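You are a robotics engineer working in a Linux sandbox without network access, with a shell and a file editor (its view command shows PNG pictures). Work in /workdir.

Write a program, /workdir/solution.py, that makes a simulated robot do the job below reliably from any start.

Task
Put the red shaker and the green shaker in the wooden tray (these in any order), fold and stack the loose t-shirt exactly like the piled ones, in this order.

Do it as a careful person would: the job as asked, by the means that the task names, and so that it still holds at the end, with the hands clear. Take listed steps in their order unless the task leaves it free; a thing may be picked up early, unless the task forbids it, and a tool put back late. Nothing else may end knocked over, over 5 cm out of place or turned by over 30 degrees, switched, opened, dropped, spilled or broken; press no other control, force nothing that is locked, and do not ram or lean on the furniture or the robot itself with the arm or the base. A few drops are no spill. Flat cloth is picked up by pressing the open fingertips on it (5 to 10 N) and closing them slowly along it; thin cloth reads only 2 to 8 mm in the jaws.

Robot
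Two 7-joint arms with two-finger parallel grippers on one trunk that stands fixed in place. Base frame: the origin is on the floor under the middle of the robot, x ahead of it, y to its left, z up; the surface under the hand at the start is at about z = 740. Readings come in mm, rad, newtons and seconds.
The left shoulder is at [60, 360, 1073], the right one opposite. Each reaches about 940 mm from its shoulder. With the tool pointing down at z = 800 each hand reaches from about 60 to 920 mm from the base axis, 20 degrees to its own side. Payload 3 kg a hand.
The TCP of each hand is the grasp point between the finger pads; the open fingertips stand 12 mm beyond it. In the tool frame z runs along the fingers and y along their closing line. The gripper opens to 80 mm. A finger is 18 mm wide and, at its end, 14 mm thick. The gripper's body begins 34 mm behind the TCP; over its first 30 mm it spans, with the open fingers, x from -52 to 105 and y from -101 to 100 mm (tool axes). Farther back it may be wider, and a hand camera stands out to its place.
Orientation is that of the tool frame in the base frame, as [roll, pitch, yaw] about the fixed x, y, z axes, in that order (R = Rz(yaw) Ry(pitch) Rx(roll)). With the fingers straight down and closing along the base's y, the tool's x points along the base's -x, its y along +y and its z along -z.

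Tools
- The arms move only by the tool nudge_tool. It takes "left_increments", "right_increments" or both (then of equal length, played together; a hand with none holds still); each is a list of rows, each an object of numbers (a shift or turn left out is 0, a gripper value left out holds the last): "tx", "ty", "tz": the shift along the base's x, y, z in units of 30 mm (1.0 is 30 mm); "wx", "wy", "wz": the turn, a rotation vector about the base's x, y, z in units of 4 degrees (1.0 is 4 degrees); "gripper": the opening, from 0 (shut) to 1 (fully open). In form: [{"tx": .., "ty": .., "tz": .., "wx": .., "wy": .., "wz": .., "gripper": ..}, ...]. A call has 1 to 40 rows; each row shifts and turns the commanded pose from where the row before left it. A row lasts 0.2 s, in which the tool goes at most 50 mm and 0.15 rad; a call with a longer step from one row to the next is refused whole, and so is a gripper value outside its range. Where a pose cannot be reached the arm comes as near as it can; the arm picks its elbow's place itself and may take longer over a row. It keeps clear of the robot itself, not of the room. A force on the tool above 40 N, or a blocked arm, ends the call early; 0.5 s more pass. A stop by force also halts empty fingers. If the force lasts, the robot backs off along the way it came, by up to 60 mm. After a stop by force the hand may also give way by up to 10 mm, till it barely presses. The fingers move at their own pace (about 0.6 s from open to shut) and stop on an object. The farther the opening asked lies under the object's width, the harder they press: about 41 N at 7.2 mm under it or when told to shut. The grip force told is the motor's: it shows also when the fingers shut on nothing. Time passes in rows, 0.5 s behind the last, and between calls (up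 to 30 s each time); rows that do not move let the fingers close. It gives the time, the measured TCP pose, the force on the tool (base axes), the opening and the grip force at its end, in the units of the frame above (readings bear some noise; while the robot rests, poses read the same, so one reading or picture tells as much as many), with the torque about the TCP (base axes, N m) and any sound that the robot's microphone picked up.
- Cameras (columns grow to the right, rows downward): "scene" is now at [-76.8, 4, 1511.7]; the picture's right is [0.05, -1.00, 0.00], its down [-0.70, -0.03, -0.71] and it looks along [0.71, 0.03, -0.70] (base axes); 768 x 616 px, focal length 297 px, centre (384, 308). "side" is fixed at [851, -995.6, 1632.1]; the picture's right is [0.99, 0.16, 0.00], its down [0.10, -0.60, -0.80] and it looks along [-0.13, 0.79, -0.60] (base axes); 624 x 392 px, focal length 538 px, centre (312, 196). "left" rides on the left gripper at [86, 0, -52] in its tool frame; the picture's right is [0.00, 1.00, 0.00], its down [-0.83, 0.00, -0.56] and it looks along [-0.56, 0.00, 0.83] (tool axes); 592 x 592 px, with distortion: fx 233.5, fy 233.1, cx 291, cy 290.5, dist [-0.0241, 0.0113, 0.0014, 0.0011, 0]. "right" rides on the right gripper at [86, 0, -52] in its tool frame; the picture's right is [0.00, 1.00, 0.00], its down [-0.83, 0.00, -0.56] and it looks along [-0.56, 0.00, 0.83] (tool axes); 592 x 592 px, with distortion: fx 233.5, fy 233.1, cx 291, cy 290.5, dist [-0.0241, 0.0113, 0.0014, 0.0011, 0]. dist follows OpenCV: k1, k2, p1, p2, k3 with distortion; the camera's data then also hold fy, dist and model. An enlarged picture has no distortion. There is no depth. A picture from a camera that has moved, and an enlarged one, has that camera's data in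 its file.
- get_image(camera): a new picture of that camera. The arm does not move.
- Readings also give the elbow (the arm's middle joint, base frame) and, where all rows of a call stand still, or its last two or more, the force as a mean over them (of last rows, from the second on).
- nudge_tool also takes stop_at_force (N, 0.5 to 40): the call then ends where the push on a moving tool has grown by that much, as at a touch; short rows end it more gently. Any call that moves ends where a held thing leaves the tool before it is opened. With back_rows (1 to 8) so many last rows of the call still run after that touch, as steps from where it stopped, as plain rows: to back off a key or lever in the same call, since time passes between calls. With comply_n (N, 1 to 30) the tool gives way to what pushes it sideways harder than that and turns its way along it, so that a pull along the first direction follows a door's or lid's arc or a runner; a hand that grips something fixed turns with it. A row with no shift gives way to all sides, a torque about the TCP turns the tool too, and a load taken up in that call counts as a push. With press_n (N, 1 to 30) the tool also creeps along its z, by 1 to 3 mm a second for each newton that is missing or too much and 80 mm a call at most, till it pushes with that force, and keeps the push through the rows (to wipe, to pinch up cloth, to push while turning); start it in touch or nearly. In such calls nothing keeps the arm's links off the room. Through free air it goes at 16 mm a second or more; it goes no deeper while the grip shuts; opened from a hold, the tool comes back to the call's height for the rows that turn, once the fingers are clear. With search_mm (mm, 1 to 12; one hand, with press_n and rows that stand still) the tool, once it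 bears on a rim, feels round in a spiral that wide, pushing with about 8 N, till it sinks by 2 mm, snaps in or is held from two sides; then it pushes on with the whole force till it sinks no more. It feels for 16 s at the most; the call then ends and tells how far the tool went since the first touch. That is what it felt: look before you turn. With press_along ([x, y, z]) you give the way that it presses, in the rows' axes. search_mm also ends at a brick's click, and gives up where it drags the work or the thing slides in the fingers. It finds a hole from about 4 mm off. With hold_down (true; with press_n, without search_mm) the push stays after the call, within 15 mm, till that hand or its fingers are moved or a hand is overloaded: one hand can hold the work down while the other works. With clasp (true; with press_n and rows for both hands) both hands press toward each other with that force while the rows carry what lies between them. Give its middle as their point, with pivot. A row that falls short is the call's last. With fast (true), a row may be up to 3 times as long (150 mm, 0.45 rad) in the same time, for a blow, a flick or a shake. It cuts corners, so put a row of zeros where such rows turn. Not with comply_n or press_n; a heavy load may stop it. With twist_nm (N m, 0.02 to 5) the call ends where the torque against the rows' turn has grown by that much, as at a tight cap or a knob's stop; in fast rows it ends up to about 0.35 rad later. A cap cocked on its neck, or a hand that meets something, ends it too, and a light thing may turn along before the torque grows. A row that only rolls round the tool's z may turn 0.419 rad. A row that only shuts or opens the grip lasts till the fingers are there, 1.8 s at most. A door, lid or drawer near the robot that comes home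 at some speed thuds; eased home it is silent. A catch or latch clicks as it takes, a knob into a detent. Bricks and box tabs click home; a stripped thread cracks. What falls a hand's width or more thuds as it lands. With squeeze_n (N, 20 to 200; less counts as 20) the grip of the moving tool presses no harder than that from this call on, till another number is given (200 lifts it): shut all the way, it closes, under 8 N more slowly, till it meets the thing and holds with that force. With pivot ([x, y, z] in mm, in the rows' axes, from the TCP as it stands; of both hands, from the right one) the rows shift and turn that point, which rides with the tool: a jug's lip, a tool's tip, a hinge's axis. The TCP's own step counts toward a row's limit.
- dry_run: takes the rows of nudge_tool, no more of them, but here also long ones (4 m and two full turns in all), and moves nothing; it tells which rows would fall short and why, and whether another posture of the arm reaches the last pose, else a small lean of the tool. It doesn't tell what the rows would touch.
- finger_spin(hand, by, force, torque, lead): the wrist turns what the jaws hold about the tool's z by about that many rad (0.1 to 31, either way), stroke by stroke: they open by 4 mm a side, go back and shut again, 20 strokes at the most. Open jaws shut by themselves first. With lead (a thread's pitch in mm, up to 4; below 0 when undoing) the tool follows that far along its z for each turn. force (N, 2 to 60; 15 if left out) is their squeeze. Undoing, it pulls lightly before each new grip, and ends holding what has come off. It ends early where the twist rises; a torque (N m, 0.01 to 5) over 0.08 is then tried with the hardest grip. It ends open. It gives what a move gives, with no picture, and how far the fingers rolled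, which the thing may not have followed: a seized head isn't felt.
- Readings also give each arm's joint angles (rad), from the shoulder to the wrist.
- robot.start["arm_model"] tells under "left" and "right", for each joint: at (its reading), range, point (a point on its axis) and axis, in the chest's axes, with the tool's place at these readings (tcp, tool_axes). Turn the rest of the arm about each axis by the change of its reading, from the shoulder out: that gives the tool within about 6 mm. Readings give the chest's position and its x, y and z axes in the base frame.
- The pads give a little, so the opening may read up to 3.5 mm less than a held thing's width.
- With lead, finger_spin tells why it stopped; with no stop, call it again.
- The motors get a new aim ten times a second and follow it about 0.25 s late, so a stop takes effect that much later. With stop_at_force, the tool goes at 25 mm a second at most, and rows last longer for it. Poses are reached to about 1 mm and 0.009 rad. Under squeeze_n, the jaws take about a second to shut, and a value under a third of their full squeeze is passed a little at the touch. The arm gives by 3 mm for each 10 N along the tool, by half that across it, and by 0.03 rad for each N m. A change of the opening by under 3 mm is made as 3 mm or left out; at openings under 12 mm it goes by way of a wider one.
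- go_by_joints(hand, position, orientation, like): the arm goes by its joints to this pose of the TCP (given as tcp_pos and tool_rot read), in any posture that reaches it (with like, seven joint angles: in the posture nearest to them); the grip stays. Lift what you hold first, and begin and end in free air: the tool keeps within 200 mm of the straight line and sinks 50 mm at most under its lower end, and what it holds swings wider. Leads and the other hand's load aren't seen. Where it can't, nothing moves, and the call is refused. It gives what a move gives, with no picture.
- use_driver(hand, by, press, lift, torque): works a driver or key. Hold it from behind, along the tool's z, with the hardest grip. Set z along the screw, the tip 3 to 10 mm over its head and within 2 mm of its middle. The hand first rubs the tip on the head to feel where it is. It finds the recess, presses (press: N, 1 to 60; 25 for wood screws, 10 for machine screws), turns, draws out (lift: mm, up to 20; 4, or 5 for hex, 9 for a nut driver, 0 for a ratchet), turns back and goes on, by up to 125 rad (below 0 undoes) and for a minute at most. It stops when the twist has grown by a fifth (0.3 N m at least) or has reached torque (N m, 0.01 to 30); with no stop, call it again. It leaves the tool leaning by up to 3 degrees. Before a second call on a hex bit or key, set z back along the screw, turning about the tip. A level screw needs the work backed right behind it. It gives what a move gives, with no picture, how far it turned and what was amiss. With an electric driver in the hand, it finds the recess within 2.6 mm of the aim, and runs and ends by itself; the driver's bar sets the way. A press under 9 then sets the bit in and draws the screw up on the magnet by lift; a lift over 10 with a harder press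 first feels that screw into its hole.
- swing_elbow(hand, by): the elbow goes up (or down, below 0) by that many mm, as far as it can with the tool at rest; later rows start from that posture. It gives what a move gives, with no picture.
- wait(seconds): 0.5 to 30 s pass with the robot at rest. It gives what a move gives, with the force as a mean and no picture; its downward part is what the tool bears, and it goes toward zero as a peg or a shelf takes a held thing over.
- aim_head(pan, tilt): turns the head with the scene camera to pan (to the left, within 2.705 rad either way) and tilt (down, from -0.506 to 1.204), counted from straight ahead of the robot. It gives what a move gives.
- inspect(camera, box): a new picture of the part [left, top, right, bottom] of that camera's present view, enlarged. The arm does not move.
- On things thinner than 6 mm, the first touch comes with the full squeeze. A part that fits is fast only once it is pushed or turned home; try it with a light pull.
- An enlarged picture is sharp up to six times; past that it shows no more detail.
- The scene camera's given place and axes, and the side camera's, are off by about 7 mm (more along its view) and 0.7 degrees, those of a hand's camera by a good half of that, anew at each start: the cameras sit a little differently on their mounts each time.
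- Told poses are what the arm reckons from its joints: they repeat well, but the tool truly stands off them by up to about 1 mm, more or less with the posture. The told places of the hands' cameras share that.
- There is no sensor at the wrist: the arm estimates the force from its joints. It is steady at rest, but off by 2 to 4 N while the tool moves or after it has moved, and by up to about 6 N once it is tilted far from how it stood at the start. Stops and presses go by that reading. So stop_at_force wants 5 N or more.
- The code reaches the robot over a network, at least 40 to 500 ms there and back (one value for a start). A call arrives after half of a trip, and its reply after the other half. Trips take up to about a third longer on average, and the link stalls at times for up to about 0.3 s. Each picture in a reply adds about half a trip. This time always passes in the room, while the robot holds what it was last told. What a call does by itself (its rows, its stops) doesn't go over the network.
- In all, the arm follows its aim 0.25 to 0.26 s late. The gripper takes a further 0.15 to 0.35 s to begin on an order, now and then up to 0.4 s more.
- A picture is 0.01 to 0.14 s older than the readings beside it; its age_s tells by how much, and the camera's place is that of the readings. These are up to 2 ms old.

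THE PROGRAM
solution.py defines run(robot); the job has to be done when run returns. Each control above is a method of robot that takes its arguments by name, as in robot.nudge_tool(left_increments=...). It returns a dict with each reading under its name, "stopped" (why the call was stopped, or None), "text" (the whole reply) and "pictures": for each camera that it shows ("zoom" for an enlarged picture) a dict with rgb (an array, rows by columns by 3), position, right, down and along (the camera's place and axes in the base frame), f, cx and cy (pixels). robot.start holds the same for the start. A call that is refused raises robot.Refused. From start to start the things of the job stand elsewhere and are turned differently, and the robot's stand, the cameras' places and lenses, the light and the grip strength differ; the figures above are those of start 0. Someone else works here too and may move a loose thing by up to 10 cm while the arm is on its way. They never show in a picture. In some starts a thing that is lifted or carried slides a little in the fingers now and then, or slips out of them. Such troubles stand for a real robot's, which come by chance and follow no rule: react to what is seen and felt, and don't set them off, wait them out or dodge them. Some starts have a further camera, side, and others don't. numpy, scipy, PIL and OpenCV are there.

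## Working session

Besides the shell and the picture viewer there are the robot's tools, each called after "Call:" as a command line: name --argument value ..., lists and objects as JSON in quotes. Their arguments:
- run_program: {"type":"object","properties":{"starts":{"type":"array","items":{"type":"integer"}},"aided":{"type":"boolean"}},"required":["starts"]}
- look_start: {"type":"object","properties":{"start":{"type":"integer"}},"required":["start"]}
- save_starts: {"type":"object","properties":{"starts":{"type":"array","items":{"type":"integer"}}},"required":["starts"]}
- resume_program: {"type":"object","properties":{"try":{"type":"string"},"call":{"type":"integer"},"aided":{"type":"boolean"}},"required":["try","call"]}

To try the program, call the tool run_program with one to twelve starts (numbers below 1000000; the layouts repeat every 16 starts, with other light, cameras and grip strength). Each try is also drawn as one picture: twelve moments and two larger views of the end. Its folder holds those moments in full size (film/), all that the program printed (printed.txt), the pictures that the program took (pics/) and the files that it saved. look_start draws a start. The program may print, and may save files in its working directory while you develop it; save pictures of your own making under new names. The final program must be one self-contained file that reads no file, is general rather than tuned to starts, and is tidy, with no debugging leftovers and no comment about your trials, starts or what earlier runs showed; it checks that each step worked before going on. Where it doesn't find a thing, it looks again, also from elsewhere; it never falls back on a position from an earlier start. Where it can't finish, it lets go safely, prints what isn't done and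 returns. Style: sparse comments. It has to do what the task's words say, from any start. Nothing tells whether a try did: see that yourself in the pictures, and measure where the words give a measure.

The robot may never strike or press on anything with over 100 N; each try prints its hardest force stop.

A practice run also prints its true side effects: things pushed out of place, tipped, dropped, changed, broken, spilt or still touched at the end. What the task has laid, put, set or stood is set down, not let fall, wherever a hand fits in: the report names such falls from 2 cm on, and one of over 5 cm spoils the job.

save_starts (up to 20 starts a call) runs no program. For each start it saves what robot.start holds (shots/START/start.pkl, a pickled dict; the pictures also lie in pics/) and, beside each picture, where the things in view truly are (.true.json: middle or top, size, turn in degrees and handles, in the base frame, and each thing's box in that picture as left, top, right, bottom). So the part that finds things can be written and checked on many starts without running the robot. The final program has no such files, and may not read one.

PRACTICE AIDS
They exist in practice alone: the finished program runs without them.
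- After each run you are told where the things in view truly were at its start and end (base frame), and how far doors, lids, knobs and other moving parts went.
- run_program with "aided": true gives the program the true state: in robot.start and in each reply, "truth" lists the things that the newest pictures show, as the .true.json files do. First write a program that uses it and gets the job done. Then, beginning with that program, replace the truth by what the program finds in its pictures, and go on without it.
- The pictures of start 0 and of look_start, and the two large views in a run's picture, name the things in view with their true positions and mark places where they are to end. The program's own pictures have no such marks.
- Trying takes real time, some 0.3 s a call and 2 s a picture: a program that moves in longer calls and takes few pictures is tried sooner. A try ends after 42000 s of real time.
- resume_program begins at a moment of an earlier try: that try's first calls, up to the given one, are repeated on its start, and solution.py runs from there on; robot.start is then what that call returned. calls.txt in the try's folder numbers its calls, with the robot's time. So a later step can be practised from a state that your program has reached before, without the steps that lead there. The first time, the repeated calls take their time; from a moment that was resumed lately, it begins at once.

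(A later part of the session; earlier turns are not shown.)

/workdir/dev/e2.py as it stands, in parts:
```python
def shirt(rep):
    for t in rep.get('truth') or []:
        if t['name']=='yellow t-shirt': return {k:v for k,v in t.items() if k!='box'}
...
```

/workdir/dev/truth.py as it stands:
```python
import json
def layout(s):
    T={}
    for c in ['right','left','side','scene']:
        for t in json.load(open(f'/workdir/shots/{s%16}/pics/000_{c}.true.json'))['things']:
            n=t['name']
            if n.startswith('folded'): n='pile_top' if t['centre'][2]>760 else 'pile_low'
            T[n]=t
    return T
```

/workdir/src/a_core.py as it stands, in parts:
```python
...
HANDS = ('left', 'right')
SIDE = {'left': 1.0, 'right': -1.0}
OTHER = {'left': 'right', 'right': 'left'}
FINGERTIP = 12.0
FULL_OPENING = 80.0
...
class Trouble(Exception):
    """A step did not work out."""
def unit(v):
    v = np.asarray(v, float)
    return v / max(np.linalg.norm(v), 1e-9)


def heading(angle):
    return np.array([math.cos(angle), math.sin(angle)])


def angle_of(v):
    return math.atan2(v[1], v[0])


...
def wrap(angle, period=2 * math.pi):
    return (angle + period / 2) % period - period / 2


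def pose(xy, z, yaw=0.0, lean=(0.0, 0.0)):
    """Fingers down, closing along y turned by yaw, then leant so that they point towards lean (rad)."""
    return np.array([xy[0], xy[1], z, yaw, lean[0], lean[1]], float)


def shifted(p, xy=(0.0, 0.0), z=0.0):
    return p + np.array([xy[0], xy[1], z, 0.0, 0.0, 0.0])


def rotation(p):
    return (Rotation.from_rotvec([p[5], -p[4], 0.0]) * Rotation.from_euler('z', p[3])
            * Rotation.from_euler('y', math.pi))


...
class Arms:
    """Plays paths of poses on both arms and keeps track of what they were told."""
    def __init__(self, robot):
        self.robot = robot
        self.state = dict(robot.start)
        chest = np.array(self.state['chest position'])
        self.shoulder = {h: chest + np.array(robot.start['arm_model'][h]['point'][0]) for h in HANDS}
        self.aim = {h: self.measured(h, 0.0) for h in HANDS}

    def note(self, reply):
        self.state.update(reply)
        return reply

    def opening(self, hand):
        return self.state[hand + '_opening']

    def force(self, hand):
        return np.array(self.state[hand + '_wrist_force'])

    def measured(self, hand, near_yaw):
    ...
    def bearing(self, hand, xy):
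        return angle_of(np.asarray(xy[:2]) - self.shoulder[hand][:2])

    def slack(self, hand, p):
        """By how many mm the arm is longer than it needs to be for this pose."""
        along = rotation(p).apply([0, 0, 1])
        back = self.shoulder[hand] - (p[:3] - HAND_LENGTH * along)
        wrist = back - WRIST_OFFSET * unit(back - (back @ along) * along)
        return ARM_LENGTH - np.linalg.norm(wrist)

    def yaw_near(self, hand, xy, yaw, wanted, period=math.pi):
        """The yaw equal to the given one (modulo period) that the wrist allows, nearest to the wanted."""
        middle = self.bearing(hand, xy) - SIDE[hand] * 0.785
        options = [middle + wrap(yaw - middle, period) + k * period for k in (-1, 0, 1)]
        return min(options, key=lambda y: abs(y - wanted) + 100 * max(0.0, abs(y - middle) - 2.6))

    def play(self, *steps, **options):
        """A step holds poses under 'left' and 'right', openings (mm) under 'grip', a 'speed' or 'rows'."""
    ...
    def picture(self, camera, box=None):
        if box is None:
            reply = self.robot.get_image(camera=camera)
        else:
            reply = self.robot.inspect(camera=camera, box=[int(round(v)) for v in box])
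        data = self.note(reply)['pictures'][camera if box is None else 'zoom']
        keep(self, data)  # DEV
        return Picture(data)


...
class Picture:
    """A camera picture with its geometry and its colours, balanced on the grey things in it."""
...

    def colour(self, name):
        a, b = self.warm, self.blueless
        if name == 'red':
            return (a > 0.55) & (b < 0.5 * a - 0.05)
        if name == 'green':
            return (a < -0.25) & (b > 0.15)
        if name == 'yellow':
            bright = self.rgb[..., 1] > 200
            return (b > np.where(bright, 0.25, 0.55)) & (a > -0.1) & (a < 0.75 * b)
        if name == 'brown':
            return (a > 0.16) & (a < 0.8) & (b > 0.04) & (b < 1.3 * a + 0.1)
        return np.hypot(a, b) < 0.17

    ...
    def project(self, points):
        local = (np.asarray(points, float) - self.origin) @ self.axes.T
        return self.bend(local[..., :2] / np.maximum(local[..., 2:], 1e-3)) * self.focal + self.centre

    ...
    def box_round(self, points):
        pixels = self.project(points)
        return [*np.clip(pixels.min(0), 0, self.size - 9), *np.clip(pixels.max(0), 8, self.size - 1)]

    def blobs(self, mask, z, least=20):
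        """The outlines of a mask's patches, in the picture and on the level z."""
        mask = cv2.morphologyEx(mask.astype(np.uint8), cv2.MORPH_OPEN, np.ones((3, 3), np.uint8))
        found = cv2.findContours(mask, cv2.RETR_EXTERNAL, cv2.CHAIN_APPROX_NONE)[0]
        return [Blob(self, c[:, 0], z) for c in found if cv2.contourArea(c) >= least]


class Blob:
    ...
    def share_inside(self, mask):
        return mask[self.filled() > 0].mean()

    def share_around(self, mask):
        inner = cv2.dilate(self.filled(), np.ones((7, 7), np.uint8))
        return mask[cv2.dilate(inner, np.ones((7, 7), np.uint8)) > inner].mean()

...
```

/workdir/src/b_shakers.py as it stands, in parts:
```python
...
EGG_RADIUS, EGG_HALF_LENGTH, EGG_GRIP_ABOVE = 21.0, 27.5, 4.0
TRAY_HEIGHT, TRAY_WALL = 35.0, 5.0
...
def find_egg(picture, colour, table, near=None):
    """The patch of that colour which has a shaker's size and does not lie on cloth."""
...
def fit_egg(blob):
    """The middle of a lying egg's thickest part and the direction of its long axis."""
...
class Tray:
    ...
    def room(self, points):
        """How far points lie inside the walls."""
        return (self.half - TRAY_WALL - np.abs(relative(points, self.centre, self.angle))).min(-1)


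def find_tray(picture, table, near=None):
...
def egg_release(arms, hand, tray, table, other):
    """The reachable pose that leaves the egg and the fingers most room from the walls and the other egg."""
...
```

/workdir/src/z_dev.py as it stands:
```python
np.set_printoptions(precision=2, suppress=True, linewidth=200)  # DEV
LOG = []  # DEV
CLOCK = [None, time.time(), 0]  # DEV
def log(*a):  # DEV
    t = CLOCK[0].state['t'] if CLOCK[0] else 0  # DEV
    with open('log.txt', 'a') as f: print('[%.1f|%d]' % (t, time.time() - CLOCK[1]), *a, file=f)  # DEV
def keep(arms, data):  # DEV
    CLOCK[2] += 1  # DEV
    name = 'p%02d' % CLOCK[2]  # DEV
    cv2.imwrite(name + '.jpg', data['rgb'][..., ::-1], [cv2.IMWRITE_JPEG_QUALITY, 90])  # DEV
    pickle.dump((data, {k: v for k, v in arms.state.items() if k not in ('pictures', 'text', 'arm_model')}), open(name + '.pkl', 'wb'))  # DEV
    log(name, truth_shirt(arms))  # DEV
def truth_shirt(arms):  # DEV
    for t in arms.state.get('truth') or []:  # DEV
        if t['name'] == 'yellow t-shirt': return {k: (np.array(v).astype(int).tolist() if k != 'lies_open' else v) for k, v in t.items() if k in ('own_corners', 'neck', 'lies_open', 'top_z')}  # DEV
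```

View /workdir/tmp/m.png

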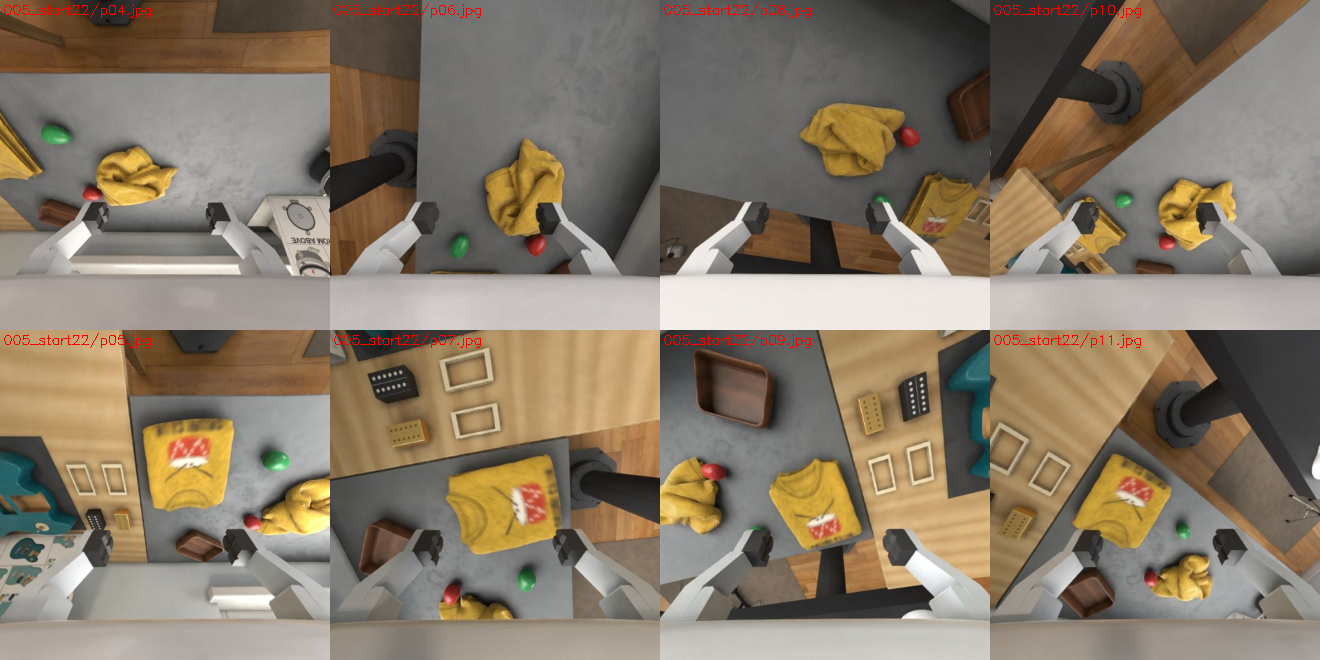

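```bash
cd /workdir; cat > src/a2_calib.py <<'EOF'

# ---------------------------------------------------------------- camera calibration

class Grid:
    """A map of a level surface, x along its rows' index and y along its columns'."""

    def __init__(self, low, high, cell):
        self.low, self.cell = np.asarray(low, float), cell
        self.shape = tuple(np.ceil((np.asarray(high) - low) / cell).astype(int))
        self.xy = self.place(np.stack(np.indices(self.shape), -1))

    def place(self, index):
        return self.low + np.asarray(index) * self.cell

    def index(self, xy):
        return (np.asarray(xy)[..., :2] - self.low) / self.cell

    def points(self, z):
        return np.dstack([self.xy, np.full(self.shape, z)])

    def sample(self, picture, image, z):
        pixels = picture.project(self.points(z)).astype(np.float32)
        return cv2.remap(image.astype(np.float32), pixels[..., 0], pixels[..., 1], cv2.INTER_LINEAR)

    def at(self, image, xy, outside=0.0):
        index = np.moveaxis(self.index(xy), -1, 0)
        return ndimage.map_coordinates(image, index, np.float32, order=1, cval=outside)

    def fill(self, polygon):
        corners = np.round(self.index(polygon)[:, ::-1] * 16).astype(np.int32)
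        return cv2.fillPoly(np.zeros(self.shape, np.uint8), [corners], 1, shift=4) > 0


def texture_map(picture, grid, z, on_hand):
    """The picture's fine texture seen from above, and where it can be trusted."""
    usable = np.ones(picture.light.shape, np.float32)
    if on_hand:
        usable[int(picture.centre[1] + 0.22 * picture.focal[1]):] = 0
    away = grid.points(z) - picture.origin
    steep = -away[..., 2] > 0.5 * np.linalg.norm(away, axis=-1)
    valid = (grid.sample(picture, usable, z) > 0.99) & steep & (away @ picture.axes[2] > 50)
    light = grid.sample(picture, picture.light, z)
    fine = cv2.GaussianBlur(light, (0, 0), 0.8) - cv2.GaussianBlur(light, (0, 0), 4)
    return fine, cv2.erode(valid.astype(np.uint8), np.ones((31, 31), np.uint8), borderValue=0)


def matches(grid, first, second, half=12, search=22):
    """Places of the same small patches in two texture maps."""
    (a, valid_a), (b, valid_b) = first, second
    both = valid_a & valid_b
    rim = half + search + 1
    both[:rim] = both[-rim:] = both[:, :rim] = both[:, -rim:] = 0
    corners = cv2.goodFeaturesToTrack(np.tanh(a * 25), 70, 0.02, 14, mask=both, blockSize=9)
    pairs = []
    for j, i in [] if corners is None else corners[:, 0].astype(int):
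        patch = a[i - half:i + half + 1, j - half:j + half + 1]
        area = b[i - rim + 1:i + rim, j - rim + 1:j + rim]
        score = cv2.matchTemplate(area, patch, cv2.TM_CCOEFF_NORMED)
        k, m = np.unravel_index(score.argmax(), score.shape)
        if score[k, m] < 0.7 or not (0 < k < 2 * search and 0 < m < 2 * search):
            continue
        lines = score[k - 1:k + 2, m], score[k, m - 1:m + 2]
        fraction = [0.5 * (s[0] - s[2]) / min(s[0] - 2 * s[1] + s[2], -1e-6) for s in lines]
        pairs.append([grid.place([i, j]), grid.place(np.array([i + k, j + m]) - search + fraction)])
    return np.array(pairs).reshape(-1, 2, 2)


def calibrate(views, grid, table):
    """Each camera's mounting error (mm and rad, in its own axes), from rays that have to meet."""
    names = sorted({name for name, _ in views})
    maps = [texture_map(p, grid, table, name in HANDS) for name, p in views]
    which, local = [], []
    for i in range(len(views)):
        for j in range(i):
            for pair in matches(grid, maps[i], maps[j]):
                which.append((i, j))
                local.append([views[k][1].axes @ unit(np.append(xy, table) - views[k][1].origin)
                              for k, xy in zip((i, j), pair)])
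    if len(which) < 40:
        return {}
    which, local = np.array(which), np.array(local)
    spread = np.array([[3.0, 3.0, 4.0, 0.006, 0.006, 0.006] if n in HANDS else [7, 7, 10, 0.012, 0.012, 0.012]
                       for n in names])

    def gaps(v):
        errors = v.reshape(-1, 6) * spread
        frames = [p.corrected(errors[names.index(name)]) for name, p in views]
        origins, axes = np.array([f[0] for f in frames])[which], np.array([f[1] for f in frames])[which]
        rays = np.einsum('nki,nkij->nkj', local, axes)
        hits = origins[..., :2] + rays[..., :2] * (table - origins[..., 2:]) / rays[..., 2:]
        across = np.cross(rays[:, 0], rays[:, 1])
        across /= np.linalg.norm(across, axis=1, keepdims=True)
        return np.sum((origins[:, 0] - origins[:, 1]) * across, 1), hits[:, 0] - hits[:, 1]

    v = np.zeros(spread.size)
    for scale, level in ((6, 0), (3, 0), (1.5, 0), (1, 3), (0.7, 2), (0.7, 1.2), (0.7, 1.2)):
        gap, offset = gaps(v)
        meet = 1 / (1 + (gap / scale) ** 2)
        flat = 1 / (1 + np.sum(offset ** 2, 1) / level ** 2) if level else np.zeros(len(gap))

        def residuals(x):
            gap, offset = gaps(x)
            return np.concatenate([meet * gap / 1.5, (flat[:, None] * offset / 2).ravel(), x])

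        v = optimize.least_squares(residuals, v, max_nfev=4).x
    gap, offset = gaps(v); log('calib', len(gap), 'meet', (np.abs(gap) < 1).sum(), 'flat', (np.linalg.norm(offset, axis=1) < 1.5).sum(), v)  # DEV
    return dict(zip(names, v.reshape(-1, 6) * spread))

EOF
python3 - <<'EOF'
p='/workdir/src/a_core.py'; s=open(p).read()
s=s.replace("""    def colour(self, name):
""","""    def corrected(self, error):
        return self.origin + error[:3] @ self.axes, Rotation.from_rotvec(error[3:]).as_matrix() @ self.axes

    def colour(self, name):
""")
s=s.replace("""        return Picture(data)
""","""        picture = Picture(data)
        if camera in self.mounts:
            picture.origin, picture.axes = picture.corrected(self.mounts[camera])
        return picture
""")
s=s.replace("""        self.aim = {h: self.measured(h, 0.0) for h in HANDS}
""","""        self.aim = {h: self.measured(h, 0.0) for h in HANDS}
        self.mounts = {}
""")
s=s.replace("""        keep(self, data)  # DEV""","""        keep(self, data, camera)  # DEV""")
open(p,'w').write(s)
p='/workdir/src/z_dev.py'; s=open(p).read()
s=s.replace("def keep(arms, data):","def keep(arms, data, camera):").replace("if k not in ('pictures', 'text', 'arm_model')})","if k not in ('pictures', 'text', 'arm_model')}, camera, arms.mounts.get(camera))").replace("log(name, truth","log(name, camera, truth")
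open(p,'w').write(s)
EOF
cat > dev/t_cal.py <<'EOF'
import sys,pickle; sys.path.insert(0,'dev')
exec(''.join(open('src/'+f).read() for f in ('a_core.py','a2_calib.py','b_shakers.py','z_dev.py')))
def log(*a): print(*a)
from truth import layout
for s in (19,20,22,27,29,31):
    T=layout(s); views=[]
    for k in range(3,12):
        views.append(('scene' if k==3 else HANDS[k%2],Picture(pickle.load(open(f'runs/005_start{s}/p{k:02d}.pkl','rb'))[0])))
    c=np.array(T['yellow t-shirt']['centre'][:2])
    t0=time.time(); M=calibrate(views,Grid(c+[-350,-800],c+[450,600],2.0),740.); print(s,time.time()-t0)
    for mode in (0,1):
        o=''
        for n,P in views:
            if mode: P.origin,P.axes=P.corrected(M[n])
            o+=' '+n[0]
            for c in ('red','green'):
                t=T[c+' shaker']; b=find_egg(P,c,740,np.array(t['centre'][:2]))
                if b is not None and b.solidity>0.96: o+='(%.0f,%.0f)'%(*(fit_egg(b)[0]-t['centre'][:2]),)
            tr=find_tray(P,740)
            if tr: o+='T(%.0f,%.0f)'%(*(tr.centre-T['shaker tray']['top'][:2]),)
        print(o)
EOF
python3 dev/t_cal.py
```

```text
calib 654 meet 419 flat 157 [-0.77  0.93  0.38  0.55 -0.29 -1.17 -0.67 -1.21  0.69 -0.08  0.63 -0.01  0.58  0.55 -0.71  1.04  0.75 -0.59]
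19 1.0372910499572754
 sT(27,-13) l(-1,0)(-2,-2) r l(5,2)(3,2) r(4,6)(-1,2) l(9,-1)(7,-2) r(-2,-4)T(-3,-4) l(1,4)(-1,1) r(3,6)T(3,2)
 sT(-2,0) l(2,-1)(1,-4) r l(3,-1)(1,-3) r(7,-3)(1,-6) l(3,-0)(1,-2) r(3,-4)T(-0,-3) l(3,-1)(1,-4) r(-0,-3)T(-3,-5)
calib 723 meet 444 flat 174 [ 0.35 -0.58  0.06  0.33 -0.64  0.95  1.18 -0.17 -1.64 -0.09  0.29 -1.14  0.34  0.19 -0.51 -0.8   0.59  0.  ]
20 1.0024778842926025
 sT(-24,3) l r l(-2,-2)(-3,-5) r l(-1,1)(-2,-1) r(-4,-5)T(-10,1) l r
 sT(-4,1) l r l(1,-1)(1,-3) r l(1,-2)(1,-2) r(-1,-5)T(-4,-2) l r
calib 707 meet 468 flat 231 [ 1.32 -0.22 -0.43  0.5  -0.22  0.2  -1.09  1.7   2.31  0.26 -0.48 -0.74  0.1  -1.34 -1.01 -0.13 -1.11 -0.23]
22 1.013110876083374
 s(-18,11)T(-27,21) l(-3,-2) r(-12,2)T(-9,5) l(-10,4)(-6,4) r(-8,-2) l(-5,6) r(5,1)T(11,-0) l(-7,-3) r(-8,-1)T(2,3)
 s(-3,-2)T(-4,2) l(-3,1) r(-3,-3)T(-4,0) l(-4,2)(-2,2) r(-2,-3) l(-3,1) r(-2,-2)T(-1,-0) l(-3,0) r(-3,-3)T(-1,2)
calib 555 meet 341 flat 100 [ 0.13 -0.52  1.52 -0.45  0.12  0.1  -0.04  0.74  1.05  0.73 -0.84 -0.56 -0.76 -0.06 -0.88  0.09  0.81  0.27]
27 0.968005895614624
 s(-2,-16)T(-1,-16) l(-3,-4)(2,-4) rT(-9,-5) l(-4,-8)(-0,-6) r(-2,-4)T(9,-24) l(-4,-3)(-3,-3) rT(6,-2) l(0,-4)(4,-3) r
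 s(-6,-2)T(-3,-1) l(-4,1)(1,-2) rT(-4,-3) l(-3,0)(1,-1) r(-2,-2)T(4,-22) l(1,3)(2,-0) rT(-0,-4) l(-3,1)(1,-1) r
calib 696 meet 385 flat 130 [ 0.7   0.39 -1.31  0.15 -0.81  0.09  0.06 -1.34  1.06 -0.53  0.67  0.08 -0.37  0.41  0.9   0.7   0.66 -1.65]
29 1.021810531616211
 s(15,-18)T(22,-23) l(-8,2)T(-11,0) rT(6,1) l(-0,5)(-7,10) r l(6,7)(1,10) r(-1,1)T(-5,-3) l(-8,-1) r(6,4)T(11,26)
 s(-2,-1)T(-3,-2) l(-5,2)T(-6,-1) rT(-6,-3) l(3,1)(-2,4) r l(5,0)(3,0) r(3,-3)T(-2,-5) l(-1,-1) r(-2,-4)T(1,21)
calib 740 meet 442 flat 140 [ 0.63  1.1   0.24  0.48  0.98  0.15  0.32 -1.61  0.55 -0.47 -0.35 -0.06  1.13  0.85  0.61  0.05 -0.64 -0.96]
31 1.0637052059173584
 s(6,11)T(12,16) l(-8,1) r(1,2)T(10,-3) l(-3,9)(-3,6) r(-1,9) l(5,5) r(-5,10)(-1,-20)T(-3,3) l(-6,4) r(3,3)T(6,4)
 s(-2,-0)T(-3,2) l(-3,-1) r(-4,-1)T(-4,-4) l(-2,4)(-3,1) r(-2,-1) l(0,5) r(1,2)(5,-28)T(-2,-2) l(-3,-0) r(-3,-2)T(-7,1)
```

```bash
cd /workdir; cat > src/c_bench.py <<'EOF'

# ---------------------------------------------------------------- the work place

class Bench:
    """The table and what is on it, as the robot has seen and felt it."""

    def __init__(self, robot):
        self.arms = Arms(robot)
        CLOCK[0] = self.arms  # DEV
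        self.table = 740.0
        self.touch = {}
        self.middle = self.tray = self.clear = None

    def parked(self, hand):
        return pose((330.0, 600.0 * SIDE[hand]), self.table + 380)

    def park(self):
        arms = self.arms
        if any(np.abs(arms.aim[h] - self.parked(h)).max() > 0.01 for h in HANDS):
            low = [h for h in HANDS if arms.aim[h][2] < self.table + 170]
            rise = [{h: shifted(arms.aim[h], z=self.table + 170 - arms.aim[h][2]) for h in low}] if low else []
            arms.play(*rise, {**{h: self.parked(h) for h in HANDS}, 'grip': dict.fromkeys(HANDS, FULL_OPENING)})

    def overview(self):
        """An enlarged head-camera picture of the working part of the table."""
        corners = [[*(self.middle + [dx, dy]), self.table] for dx in (-230, 400) for dy in (-400, 520)]
        return self.arms.picture('scene', self.head_view.box_round(corners))

    def garments(self, picture):
        """The pile, which shows a print and is compact, and the loose shirt."""
        cloth = [b for b in picture.blobs(picture.colour('yellow') | picture.colour('red'), self.table + 35, 100)
                 if 20000 < b.area < 250000 and b.share_inside(picture.colour('yellow')) > 0.5]
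        printed = [b for b in cloth if b.solidity > 0.88 and b.share_inside(self.print_mask(picture)) > 0.04]
        pile = max(printed, key=lambda b: b.solidity, default=None)
        loose = max((b for b in cloth if b is not pile), key=lambda b: b.area, default=None)
        return pile, loose

    @staticmethod
    def print_mask(picture):
        return picture.colour('red')

    def survey(self):
        """Turns the head to the work, calibrates the cameras, maps the free table and feels its height."""
        arms = self.arms
        self.park()
        for pan in (None, 0.0, 0.5, -0.5):
            if pan is not None:
                arms.note(arms.robot.aim_head(pan=pan, tilt=0.8))
            pile, loose = self.garments(arms.picture('scene'))
            if pile and loose:
                break
        else:
            raise Trouble('the pile and the loose t-shirt were not found')
        self.middle = (pile.centre + loose.centre) / 2
        arms.note(arms.robot.aim_head(pan=angle_of(self.middle + 100), tilt=0.8))
        self.head_view = arms.picture('scene')
        views = [('scene', self.overview())]
        for dx, dy, z, yaw, lean_x, lean_y in ((-90, 250, 250, 0, 0, 0), (-110, 230, 270, -0.7, -0.35, 0),
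                                               (-30, 240, 210, -1.4, 0, 0.35), (30, 260, 260, -2.8, 0.3, 0)):
            arms.play({h: pose(self.middle + [dx, dy * SIDE[h]], self.table + z, yaw * SIDE[h],
                               (lean_x, lean_y * SIDE[h])) for h in HANDS}, {'rows': 1})
            views += [(h, arms.picture(h)) for h in HANDS]
        arms.mounts = calibrate(views, Grid(self.middle - [320, 620], self.middle + [480, 780], 2.0), self.table)
        for name, picture in views:
            picture.origin, picture.axes = picture.corrected(arms.mounts.get(name, np.zeros(6)))
        self.views = views
        self.map_table(views[0][1])

    def map_table(self, picture):
        """How far each place of the table lies from things and edges."""
        grid = self.grid = Grid(self.middle - [330, 520], self.middle + [520, 720], 3.0)
        grey = grid.sample(picture, picture.colour('grey'), self.table) > 0.5
        light = cv2.GaussianBlur(grid.sample(picture, picture.light, self.table), (0, 0), 1.2)
        smooth = np.hypot(*np.gradient(light)) < 0.045
        labels, _ = ndimage.label(ndimage.binary_opening(grey & smooth, iterations=4))
        near = np.linalg.norm(grid.xy - self.middle, axis=-1) < 200
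        bare = labels == np.bincount(labels[near & (labels > 0)]).argmax()
        specks, _ = ndimage.label(~bare)
        bare |= np.bincount(specks.ravel())[specks] < 80
        self.bare = bare
        self.clear = ndimage.distance_transform_edt(bare) * grid.cell
        cv2.imwrite('bare.png', bare[::-1, ::-1].astype(np.uint8) * 255)  # DEV

    def free_spot(self, hands, wanted):
        """A bare place near the wanted one that these hands reach."""
        xy = self.grid.xy
        beyond = np.max([np.linalg.norm(xy - self.arms.shoulder[h][:2], axis=-1) for h in hands], 0) - 750
        score = np.minimum(self.clear, 95) - 0.1 * np.linalg.norm(xy - wanted, axis=-1) - 2 * np.maximum(beyond, 0)
        return xy[np.unravel_index(score.argmax(), score.shape)]

    def feel_table(self, hand):
        """The told height at which this hand's open fingertips just touch the table."""
        arms = self.arms
        xy = self.free_spot([hand], self.middle + [-60, 100 * SIDE[hand]])
        level = self.table + FINGERTIP
        arms.play({hand: pose(xy, level + 150), OTHER[hand]: self.parked(OTHER[hand]), 'grip': {hand: 30}},
                  {hand: pose(xy, level + 22)}, {'rows': 2})
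        free = arms.force(hand)[2]
        if arms.play({hand: pose(xy, level - 20), 'speed': 12}, stop_at_force=8):
            log('touch', hand, arms.aim[hand], arms.force(hand), free)  # DEV
            self.touch[hand] = arms.aim[hand][2] + 0.3 * max(0.0, arms.force(hand)[2] - free)
        arms.play({hand: pose(xy, level + 150)})

    def leant(self, hand, p, most=0.4, slack=10.0):
        """The pose, leant away from the shoulder as far as the reach asks for."""
        outward = heading(self.arms.bearing(hand, p))
        for lean in np.arange(0, most + 0.01, 0.025):
            q = np.append(p[:4], p[4:] + lean * outward)
            if self.arms.slack(hand, q) >= slack:
                break
        return q


class ShakerStep:
    def __init__(self, bench):
        self.bench, self.arms = bench, bench.arms
        self.tray = None

    def look(self):
        """Where the shakers are, from the head or else from above with either hand."""
        bench, arms = self.bench, self.arms
        bench.park()
        eggs, tray = {}, None
        for camera, spot in (('scene', None), ('right', (60, -120)), ('left', (60, 200)), ('right', (120, -260))):
            if spot is None:
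                picture = bench.overview()
                bench.map_table(picture)
            else:
                above = bench.leant(camera, pose(bench.middle + spot, bench.table + 300))
                arms.play({camera: above, OTHER[camera]: bench.parked(OTHER[camera])})
                picture = arms.picture(camera)
            tray = tray or find_tray(picture, bench.table)
            for colour in ('red', 'green'):
                blob = find_egg(picture, colour, bench.table)
                if blob is not None and colour not in eggs:
                    eggs[colour] = blob.centre
            if tray and len(eggs) == 2:
                break
        self.tray = tray or self.tray
        if self.tray is None:
            raise Trouble('the tray was not found')
        return eggs

    def run(self):
        """Gives the shakers that are not in the tray at the end."""
        for attempt in range(11):
            eggs = self.look()
            inside = [c for c, xy in eggs.items() if self.tray.room(xy) > -8]
            outside = sorted(set(eggs) - set(inside), key=lambda c: np.linalg.norm(eggs[c] - self.tray.centre))
            log('eggs', eggs, 'tray', self.tray.centre, self.tray.angle, 'inside', inside)  # DEV
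            if not outside or attempt == 10:
                return [c for c in ('red', 'green') if c not in inside]
            self.move(outside[0], eggs[outside[0]], inside[0] if inside else None, eggs)

    def move(self, colour, xy, inside, eggs):
        bench, arms = self.bench, self.arms
        filler = min(HANDS, key=lambda h: np.linalg.norm(self.tray.centre - arms.shoulder[h][:2]))
        grasp = pose(xy, bench.table + EGG_RADIUS)
        direct = arms.slack(filler, grasp) > -25 or arms.slack(filler, grasp) > arms.slack(OTHER[filler], grasp)
        hand = filler if direct else OTHER[filler]
        other = eggs[inside] if inside else None
        release = egg_release(arms, filler, self.tray, bench.table, other)[1]
        if not self.pick(hand, colour, xy, release[3] if direct else 0.0):
            return
        if not direct:
            spot = bench.free_spot(HANDS, (xy + self.tray.centre) / 2)
            release = pose(spot, bench.table + EGG_RADIUS + EGG_GRIP_ABOVE + 1, arms.aim[hand][3])
        else:
            release = self.aim_at_tray(hand, release, inside, other)
        if release is not None:
            self.set_down(hand, release)

    def holding(self, hand):
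        return 30 < self.arms.opening(hand) < 58

    def pick(self, hand, colour, xy, yaw):
        bench, arms = self.bench, self.arms
        above = bench.leant(hand, pose(xy, bench.table + 150))
        arms.play({hand: above, OTHER[hand]: bench.parked(OTHER[hand]), 'grip': {hand: FULL_OPENING}})
        grasp = None
        for _ in range(5):
            blob = find_egg(arms.picture(hand), colour, bench.table, xy)
            if blob is None:
                return False
            seen, axis = fit_egg(blob)
            settled = grasp is not None and np.linalg.norm(seen - xy) < 8 and abs(wrap(axis - yaw, math.pi)) < 0.3
            xy, yaw = seen, arms.yaw_near(hand, seen, axis, yaw)
            grasp = bench.leant(hand, pose(xy, bench.table + EGG_RADIUS + EGG_GRIP_ABOVE, yaw))
            grasp[:3] = np.append(xy, blob.z) - EGG_GRIP_ABOVE * rotation(grasp).apply([0, 0, 1])
            grasp[2] = max(grasp[2], bench.table + 15 + 46 * abs(rotation(grasp).apply([0, 1, 0])[2]))
            log('egg', colour, xy, axis, grasp)  # DEV
            if settled:
                break
            arms.play({hand: shifted(grasp, z=95)})
        if arms.play({hand: shifted(grasp, z=45), 'grip': {hand: 64}}, {hand: grasp, 'speed': 70}):
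            return False
        arms.play({'grip': {hand: 0}}, {'rows': 2}, squeeze_n=25)
        log('gripped', arms.opening(hand), arms.state[hand + '_finger_force'])  # DEV
        if not self.holding(hand):
            arms.play({'grip': {hand: 64}})
            return False
        arms.play({hand: shifted(grasp, z=30), 'speed': 80}, {hand: shifted(grasp, z=85), 'speed': 150})
        return self.holding(hand)

    def aim_at_tray(self, hand, release, inside, other):
        """Carries the shaker to the tray and looks again where there is room in it."""
        bench, arms = self.bench, self.arms
        arms.play({hand: shifted(release, -110 * heading(arms.bearing(hand, release)), 95), 'speed': 200})
        if not self.holding(hand):
            return None
        picture = arms.picture(hand)
        tray = find_tray(picture, bench.table, self.tray.centre)
        if tray is None or np.abs(tray.half - self.tray.half).max() > 5:
            log('tray not seen well from the hand')  # DEV
            tray = find_tray(bench.overview(), bench.table, self.tray.centre) or self.tray
            if np.abs(tray.half - self.tray.half).max() > 5:
                tray = self.tray
        self.tray = tray
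        blob = inside and find_egg(picture, inside, bench.table + TRAY_WALL, tray.centre)
        value, release = egg_release(arms, hand, tray, bench.table, blob.centre if blob else other)
        log('tray', tray.centre, tray.angle, tray.half, 'other', blob.centre if blob else other, value, release)  # DEV
        if np.isfinite(value):
            return release
        spot = bench.free_spot([hand], bench.middle)
        return pose(spot, bench.table + EGG_RADIUS + EGG_GRIP_ABOVE + 1, arms.aim[hand][3])

    def set_down(self, hand, release):
        arms = self.arms
        over = shifted(release, z=self.bench.table + 105 - release[2])
        stopped = arms.play({hand: over, 'speed': 200}, {hand: shifted(release, z=42), 'speed': 100})
        if not self.holding(hand):
            return
        if not stopped:
            arms.play({hand: release}, stop_at_force=7)
        log('release at', arms.aim[hand] - release, arms.force(hand), arms.opening(hand))  # DEV
        arms.play({'grip': {hand: arms.opening(hand) + 9}}, {'rows': 2},
                  {hand: shifted(arms.aim[hand], z=45), 'speed': 70}, {hand: over}, squeeze_n=200)

EOF
cat > dev/e5.py <<'EOF'
def run(robot):
    b = Bench(robot)
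    b.survey()
    for h in HANDS: b.feel_table(h)
    log(b.touch)
    log('left over', ShakerStep(b).run())
EOF
cat > dev/build.sh <<'EOF'
#!/bin/bash
cd /workdir; cat src/a_core.py src/a2_calib.py src/b_shakers.py src/c_bench.py $(ls src/[d-x]_*.py 2>/dev/null) src/z_dev.py "$@" > solution.py; python3 -m py_compile solution.py
EOF
chmod +x dev/build.sh; dev/build.sh dev/e5.py
cat > dev/t_map.py <<'EOF'
import sys,pickle; sys.path.insert(0,'dev')
exec(open('solution.py').read())
class R: pass
r=R(); r.start=pickle.load(open('shots/0/start.pkl','rb')); ims=[]
for s in (19,20,22,27,29,31):
    b=Bench(r); pile,loose=b.garments(Picture(pickle.load(open(f'runs/005_start{s}/p01.pkl','rb'))[0])); b.middle=(pile.centre+loose.centre)/2
    b.map_table(Picture(pickle.load(open(f'runs/005_start{s}/p03.pkl','rb'))[0])); ims.append((b.bare[::-1,::-1]*200).astype(np.uint8))
    print(s,pile.centre,loose.centre,[b.free_spot([h], b.middle + [-60, 100 * SIDE[h]]) for h in HANDS])
cv2.imwrite('tmp/m.png',np.vstack([np.hstack(ims[:3]),np.hstack(ims[3:])]))
for s in range(16):
    pile,loose=b.garments(Picture(pickle.load(open(f'shots/{s}/start.pkl','rb'))['pictures']['scene'])); print(s,pile and pile.centre.round(),loose and loose.centre.round(),end='; ')
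EOF
python3 dev/t_map.py; rm -f bare.png log.txt
```

```text
Traceback (most recent call last):
  File "/workdir/dev/t_map.py", line 6, in <module>
    b=Bench(r); pile,loose=b.garments(Picture(pickle.load(open(f'runs/005_start{s}/p01.pkl','rb'))[0])); b.middle=(pile.centre+loose.centre)/2
                                                                                                                   ^^^^^^^^^^^
AttributeError: 'NoneType' object has no attribute 'centre'
```

View /workdir/tmp/m.png

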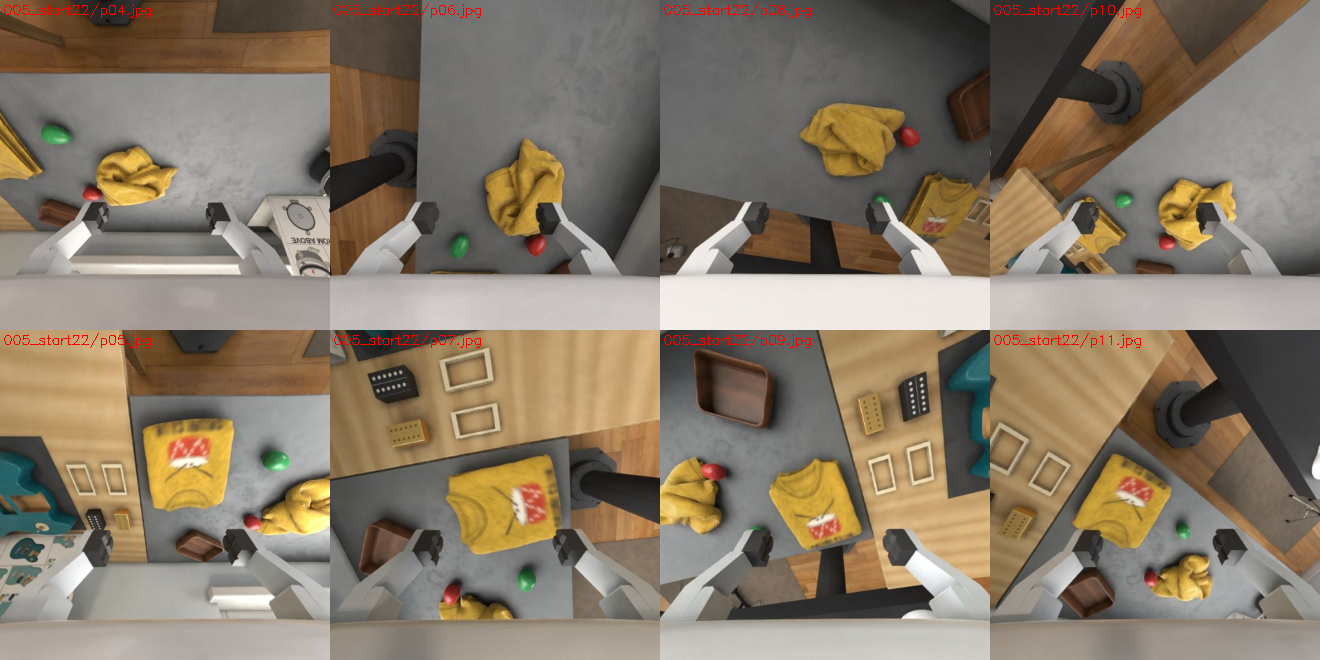

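```bash
cd /workdir; cat > dev/t_col.py <<'EOF'
import sys,pickle; sys.path.insert(0,'dev')
exec(open('solution.py').read())
ims=[]
for f in sys.argv[1:]:
    P=Picture(pickle.load(open(f,'rb'))[0]); m=P.rgb[...,::-1]//3
    for c,v in (('brown',(40,70,120)),('yellow',(0,255,255)),('red',(0,0,255)),('green',(0,255,0))): m[P.colour(c)]=v
    ims.append(cv2.resize(m,(480,385)))
    print([(b.centre.round(),int(b.area),round(b.solidity,2),b.share_inside(P.colour('red')).round(2)) for b in P.blobs(P.colour('yellow')|P.colour('red'),775,100)])
cv2.imwrite('tmp/m.png',np.vstack([np.hstack(ims[i:i+3]) for i in range(0,len(ims),3)]))
EOF
python3 dev/t_col.py runs/005_start{19,20,22}/p01.pkl runs/005_start{19,20,22}/p03.pkl | cut -c1-400
```

```text
[(array([193., 200.]), 602, 0.77, np.float64(0.0)), (array([ 230., -124.]), 2481, 0.57, np.float64(0.0)), (array([ 206., -326.]), 5442, 0.8, np.float64(0.0)), (array([ 238., -218.]), 5219, 0.73, np.float64(0.0)), (array([529., 711.]), 10365, 0.92, np.float64(1.0)), (array([ 510., -147.]), 1760, 0.93, np.float64(1.0)), (array([598., -27.]), 31123, 0.92, np.float64(0.0)), (array([ 556., -411.]), 383
[(array([ 206., -177.]), 591, 0.55, np.float64(0.0)), (array([470., 548.]), 6489, 0.87, np.float64(0.99)), (array([ 418., -245.]), 1446, 0.85, np.float64(1.0)), (array([ 547., -171.]), 29558, 0.9, np.float64(0.0)), (array([ 495., -541.]), 28367, 0.77, np.float64(0.0)), (array([ 614., -696.]), 1874, 0.52, np.float64(0.0))]
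[(array([ 182., -304.]), 5630, 0.93, np.float64(0.0)), (array([176., -45.]), 1712, 0.7, np.float64(0.0)), (array([188.,  86.]), 1838, 0.9, np.float64(0.0)), (array([ 217., -170.]), 9362, 0.86, np.float64(0.0)), (array([196., 324.]), 1106, 0.79, np.float64(0.0)), (array([245., 298.]), 1046, 0.71, np.float64(0.0)), (array([ 251., 1117.]), 1540, 0.68, np.float64(0.0)), (array([ 567., -136.]), 34166, 
[(array([244., 160.]), 674, 0.82, np.float64(0.0)), (array([ 209., -109.]), 86, 0.77, np.float64(0.0)), (array([ 205., -168.]), 109, 0.72, np.float64(0.0)), (array([ 198., -146.]), 879, 0.66, np.float64(0.0)), (array([ 245., -120.]), 1812, 0.81, np.float64(0.0)), (array([292., -95.]), 191, 0.76, np.float64(0.0)), (array([ 204., -327.]), 6178, 0.81, np.float64(0.0)), (array([ 238., -223.]), 6921, 0
[(array([251.,  92.]), 318, 0.57, np.float64(0.0)), (array([ 156., -145.]), 136, 0.55, np.float64(0.0)), (array([218., -60.]), 410, 0.64, np.float64(0.0)), (array([ 159., -230.]), 2022, 0.57, np.float64(0.0)), (array([ 229., -166.]), 11929, 0.41, np.float64(0.0)), (array([ 417., -246.]), 1627, 0.83, np.float64(1.0)), (array([ 548., -172.]), 31873, 0.92, np.float64(0.0)), (array([ 482., -543.]), 37
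[(array([ 270., -194.]), 1185, 0.76, np.float64(0.0)), (array([251., -14.]), 955, 0.93, np.float64(0.0)), (array([264., -87.]), 839, 0.92, np.float64(0.0)), (array([213., 284.]), 430, 0.9, np.float64(0.0)), (array([188., 327.]), 2937, 0.85, np.float64(0.0)), (array([244., 300.]), 1883, 0.86, np.float64(0.0)), (array([ 353., -114.]), 1150, 0.65, np.float64(0.0)), (array([ 567., -136.]), 36232, 0.97
```

View /workdir/tmp/m.png

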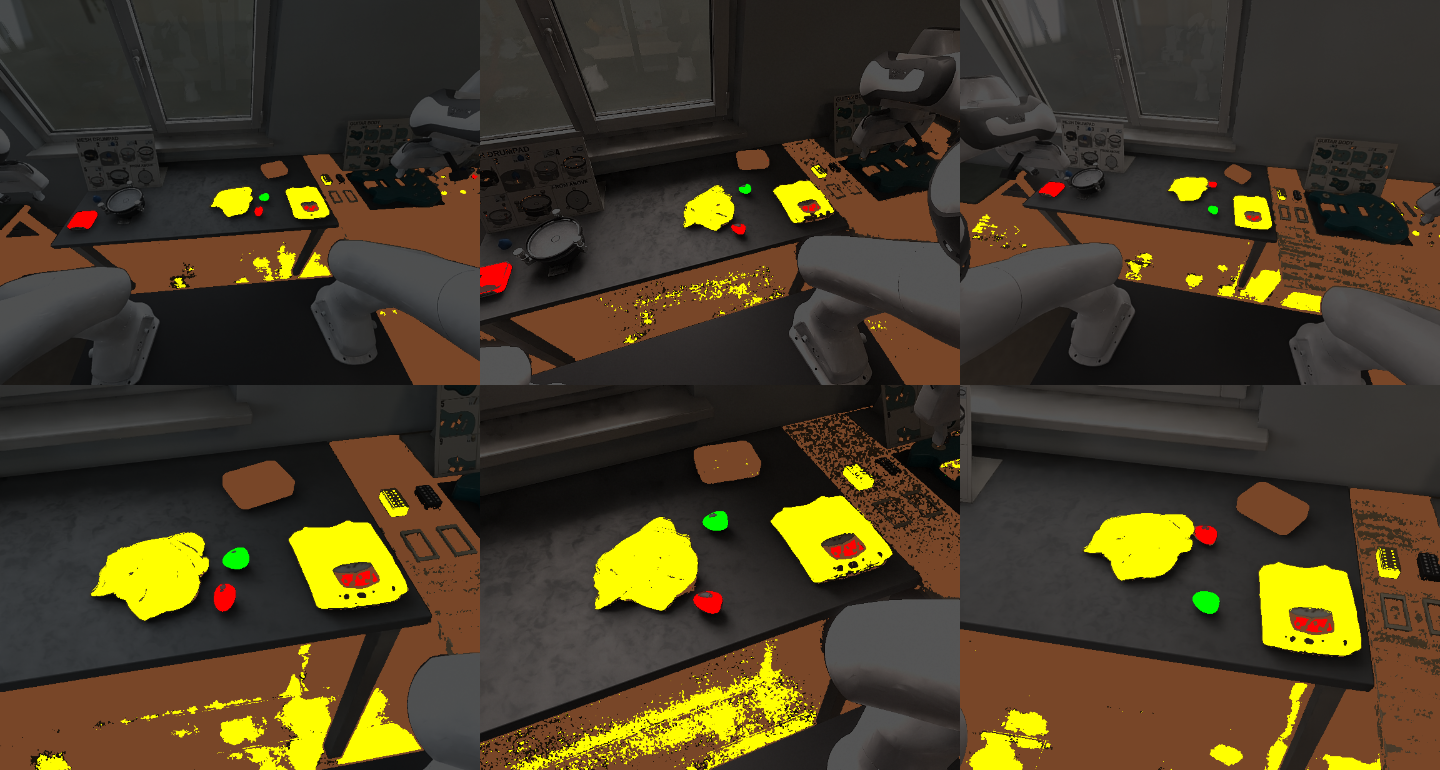

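```bash
cd /workdir; python3 - <<'EOF'
p='/workdir/src/a_core.py'; s=open(p).read()
s=s.replace("""            bright = self.rgb[..., 1] > 200
            return (b > np.where(bright, 0.25, 0.55)) & (a > -0.1) & (a < 0.75 * b)
""","""            return (b - a > np.where(self.rgb[..., 1] > 200, 0.22, 0.33)) & (a > -0.1)
        if name == 'print':
            return (a > 0.33) & (b < a + 0.05)
""")
open(p,'w').write(s)
p='/workdir/src/c_bench.py'; s=open(p).read()
a=s.index("        cloth = [b for b in picture.blobs(picture.colour('yellow') |"); b=s.index("    def survey")
s=s[:a]+"""        cloth = [b for b in picture.blobs(picture.colour('yellow'), self.table + 35, 100)
                 if 18000 < b.area < 250000 and b.share_around(picture.colour('grey')) > 0.4]
        printed = [b for b in cloth if b.solidity > 0.75 and b.share_inside(picture.colour('print')) > 0.03]
        pile = max(printed, key=lambda b: b.solidity, default=None)
        loose = max((b for b in cloth if b is not pile), key=lambda b: b.area, default=None)
        return pile, loose

"""+s[b:]
s=s.replace("""            if pan is not None:
                arms.note(arms.robot.aim_head(pan=pan, tilt=0.8))
            pile, loose = self.garments(arms.picture('scene'))
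""","""            if pan is not None:
                arms.note(arms.robot.aim_head(pan=pan, tilt=0.8))
            pile, loose = self.garments(arms.picture('scene', [150, 150, 618, 470]))
""")
open(p,'w').write(s)
EOF
dev/build.sh dev/e5.py; sed -i 's/p01.pkl/p03.pkl/' dev/t_map.py; python3 dev/t_map.py; rm -f bare.png log.txt
```

```text
19 [ 555.02 -411.77] [596.83 -28.36] [array([653.93, 183.94]), array([ 518.93, -254.06])]
20 [ 483.4  -542.68] [ 548.83 -171.83] [array([447.12,  31.74]), array([ 456.12, -370.26])]
22 [ 567.27 -136.21] [684.4  209.33] [array([538.83, 338.56]), array([514.83, 149.56])]
27 [ 586.04 -116.51] [748.87 224.61] [array([565.45, 335.05]), array([526.45,  95.05])]
29 [ 502.08 -465.62] [587.35 -49.71] [array([454.71, 107.34]), array([ 547.71, -297.66])]
31 [ 451.77 -386.99] [530.6   50.12] [array([398.19, 223.56]), array([ 632.19, -226.44])]
0 [ 594. -216.] [719. 186.]; 1 [ 597. -203.] [649. 189.]; 2 [ 572. -135.] [627. 284.]; 3 [ 518. -407.] [565. -31.]; 4 [ 508. -548.] [ 569. -168.]; 5 [ 586. -124.] [684. 278.]; 6 [ 583. -160.] [703. 190.]; 7 [ 591. -180.] [738. 157.]; 8 [ 562. -143.] [671. 258.]; 9 [ 569. -215.] [666. 145.]; 10 [ 586. -322.] [715.  68.]; 11 [ 560. -102.] [719. 234.]; 12 [ 596. -266.] [704. 167.]; 13 [ 516. -456.] [614. -41.]; 14 [ 595. -146.] [648. 212.]; 15 [ 454. -398.] [538.  35.]; 
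```

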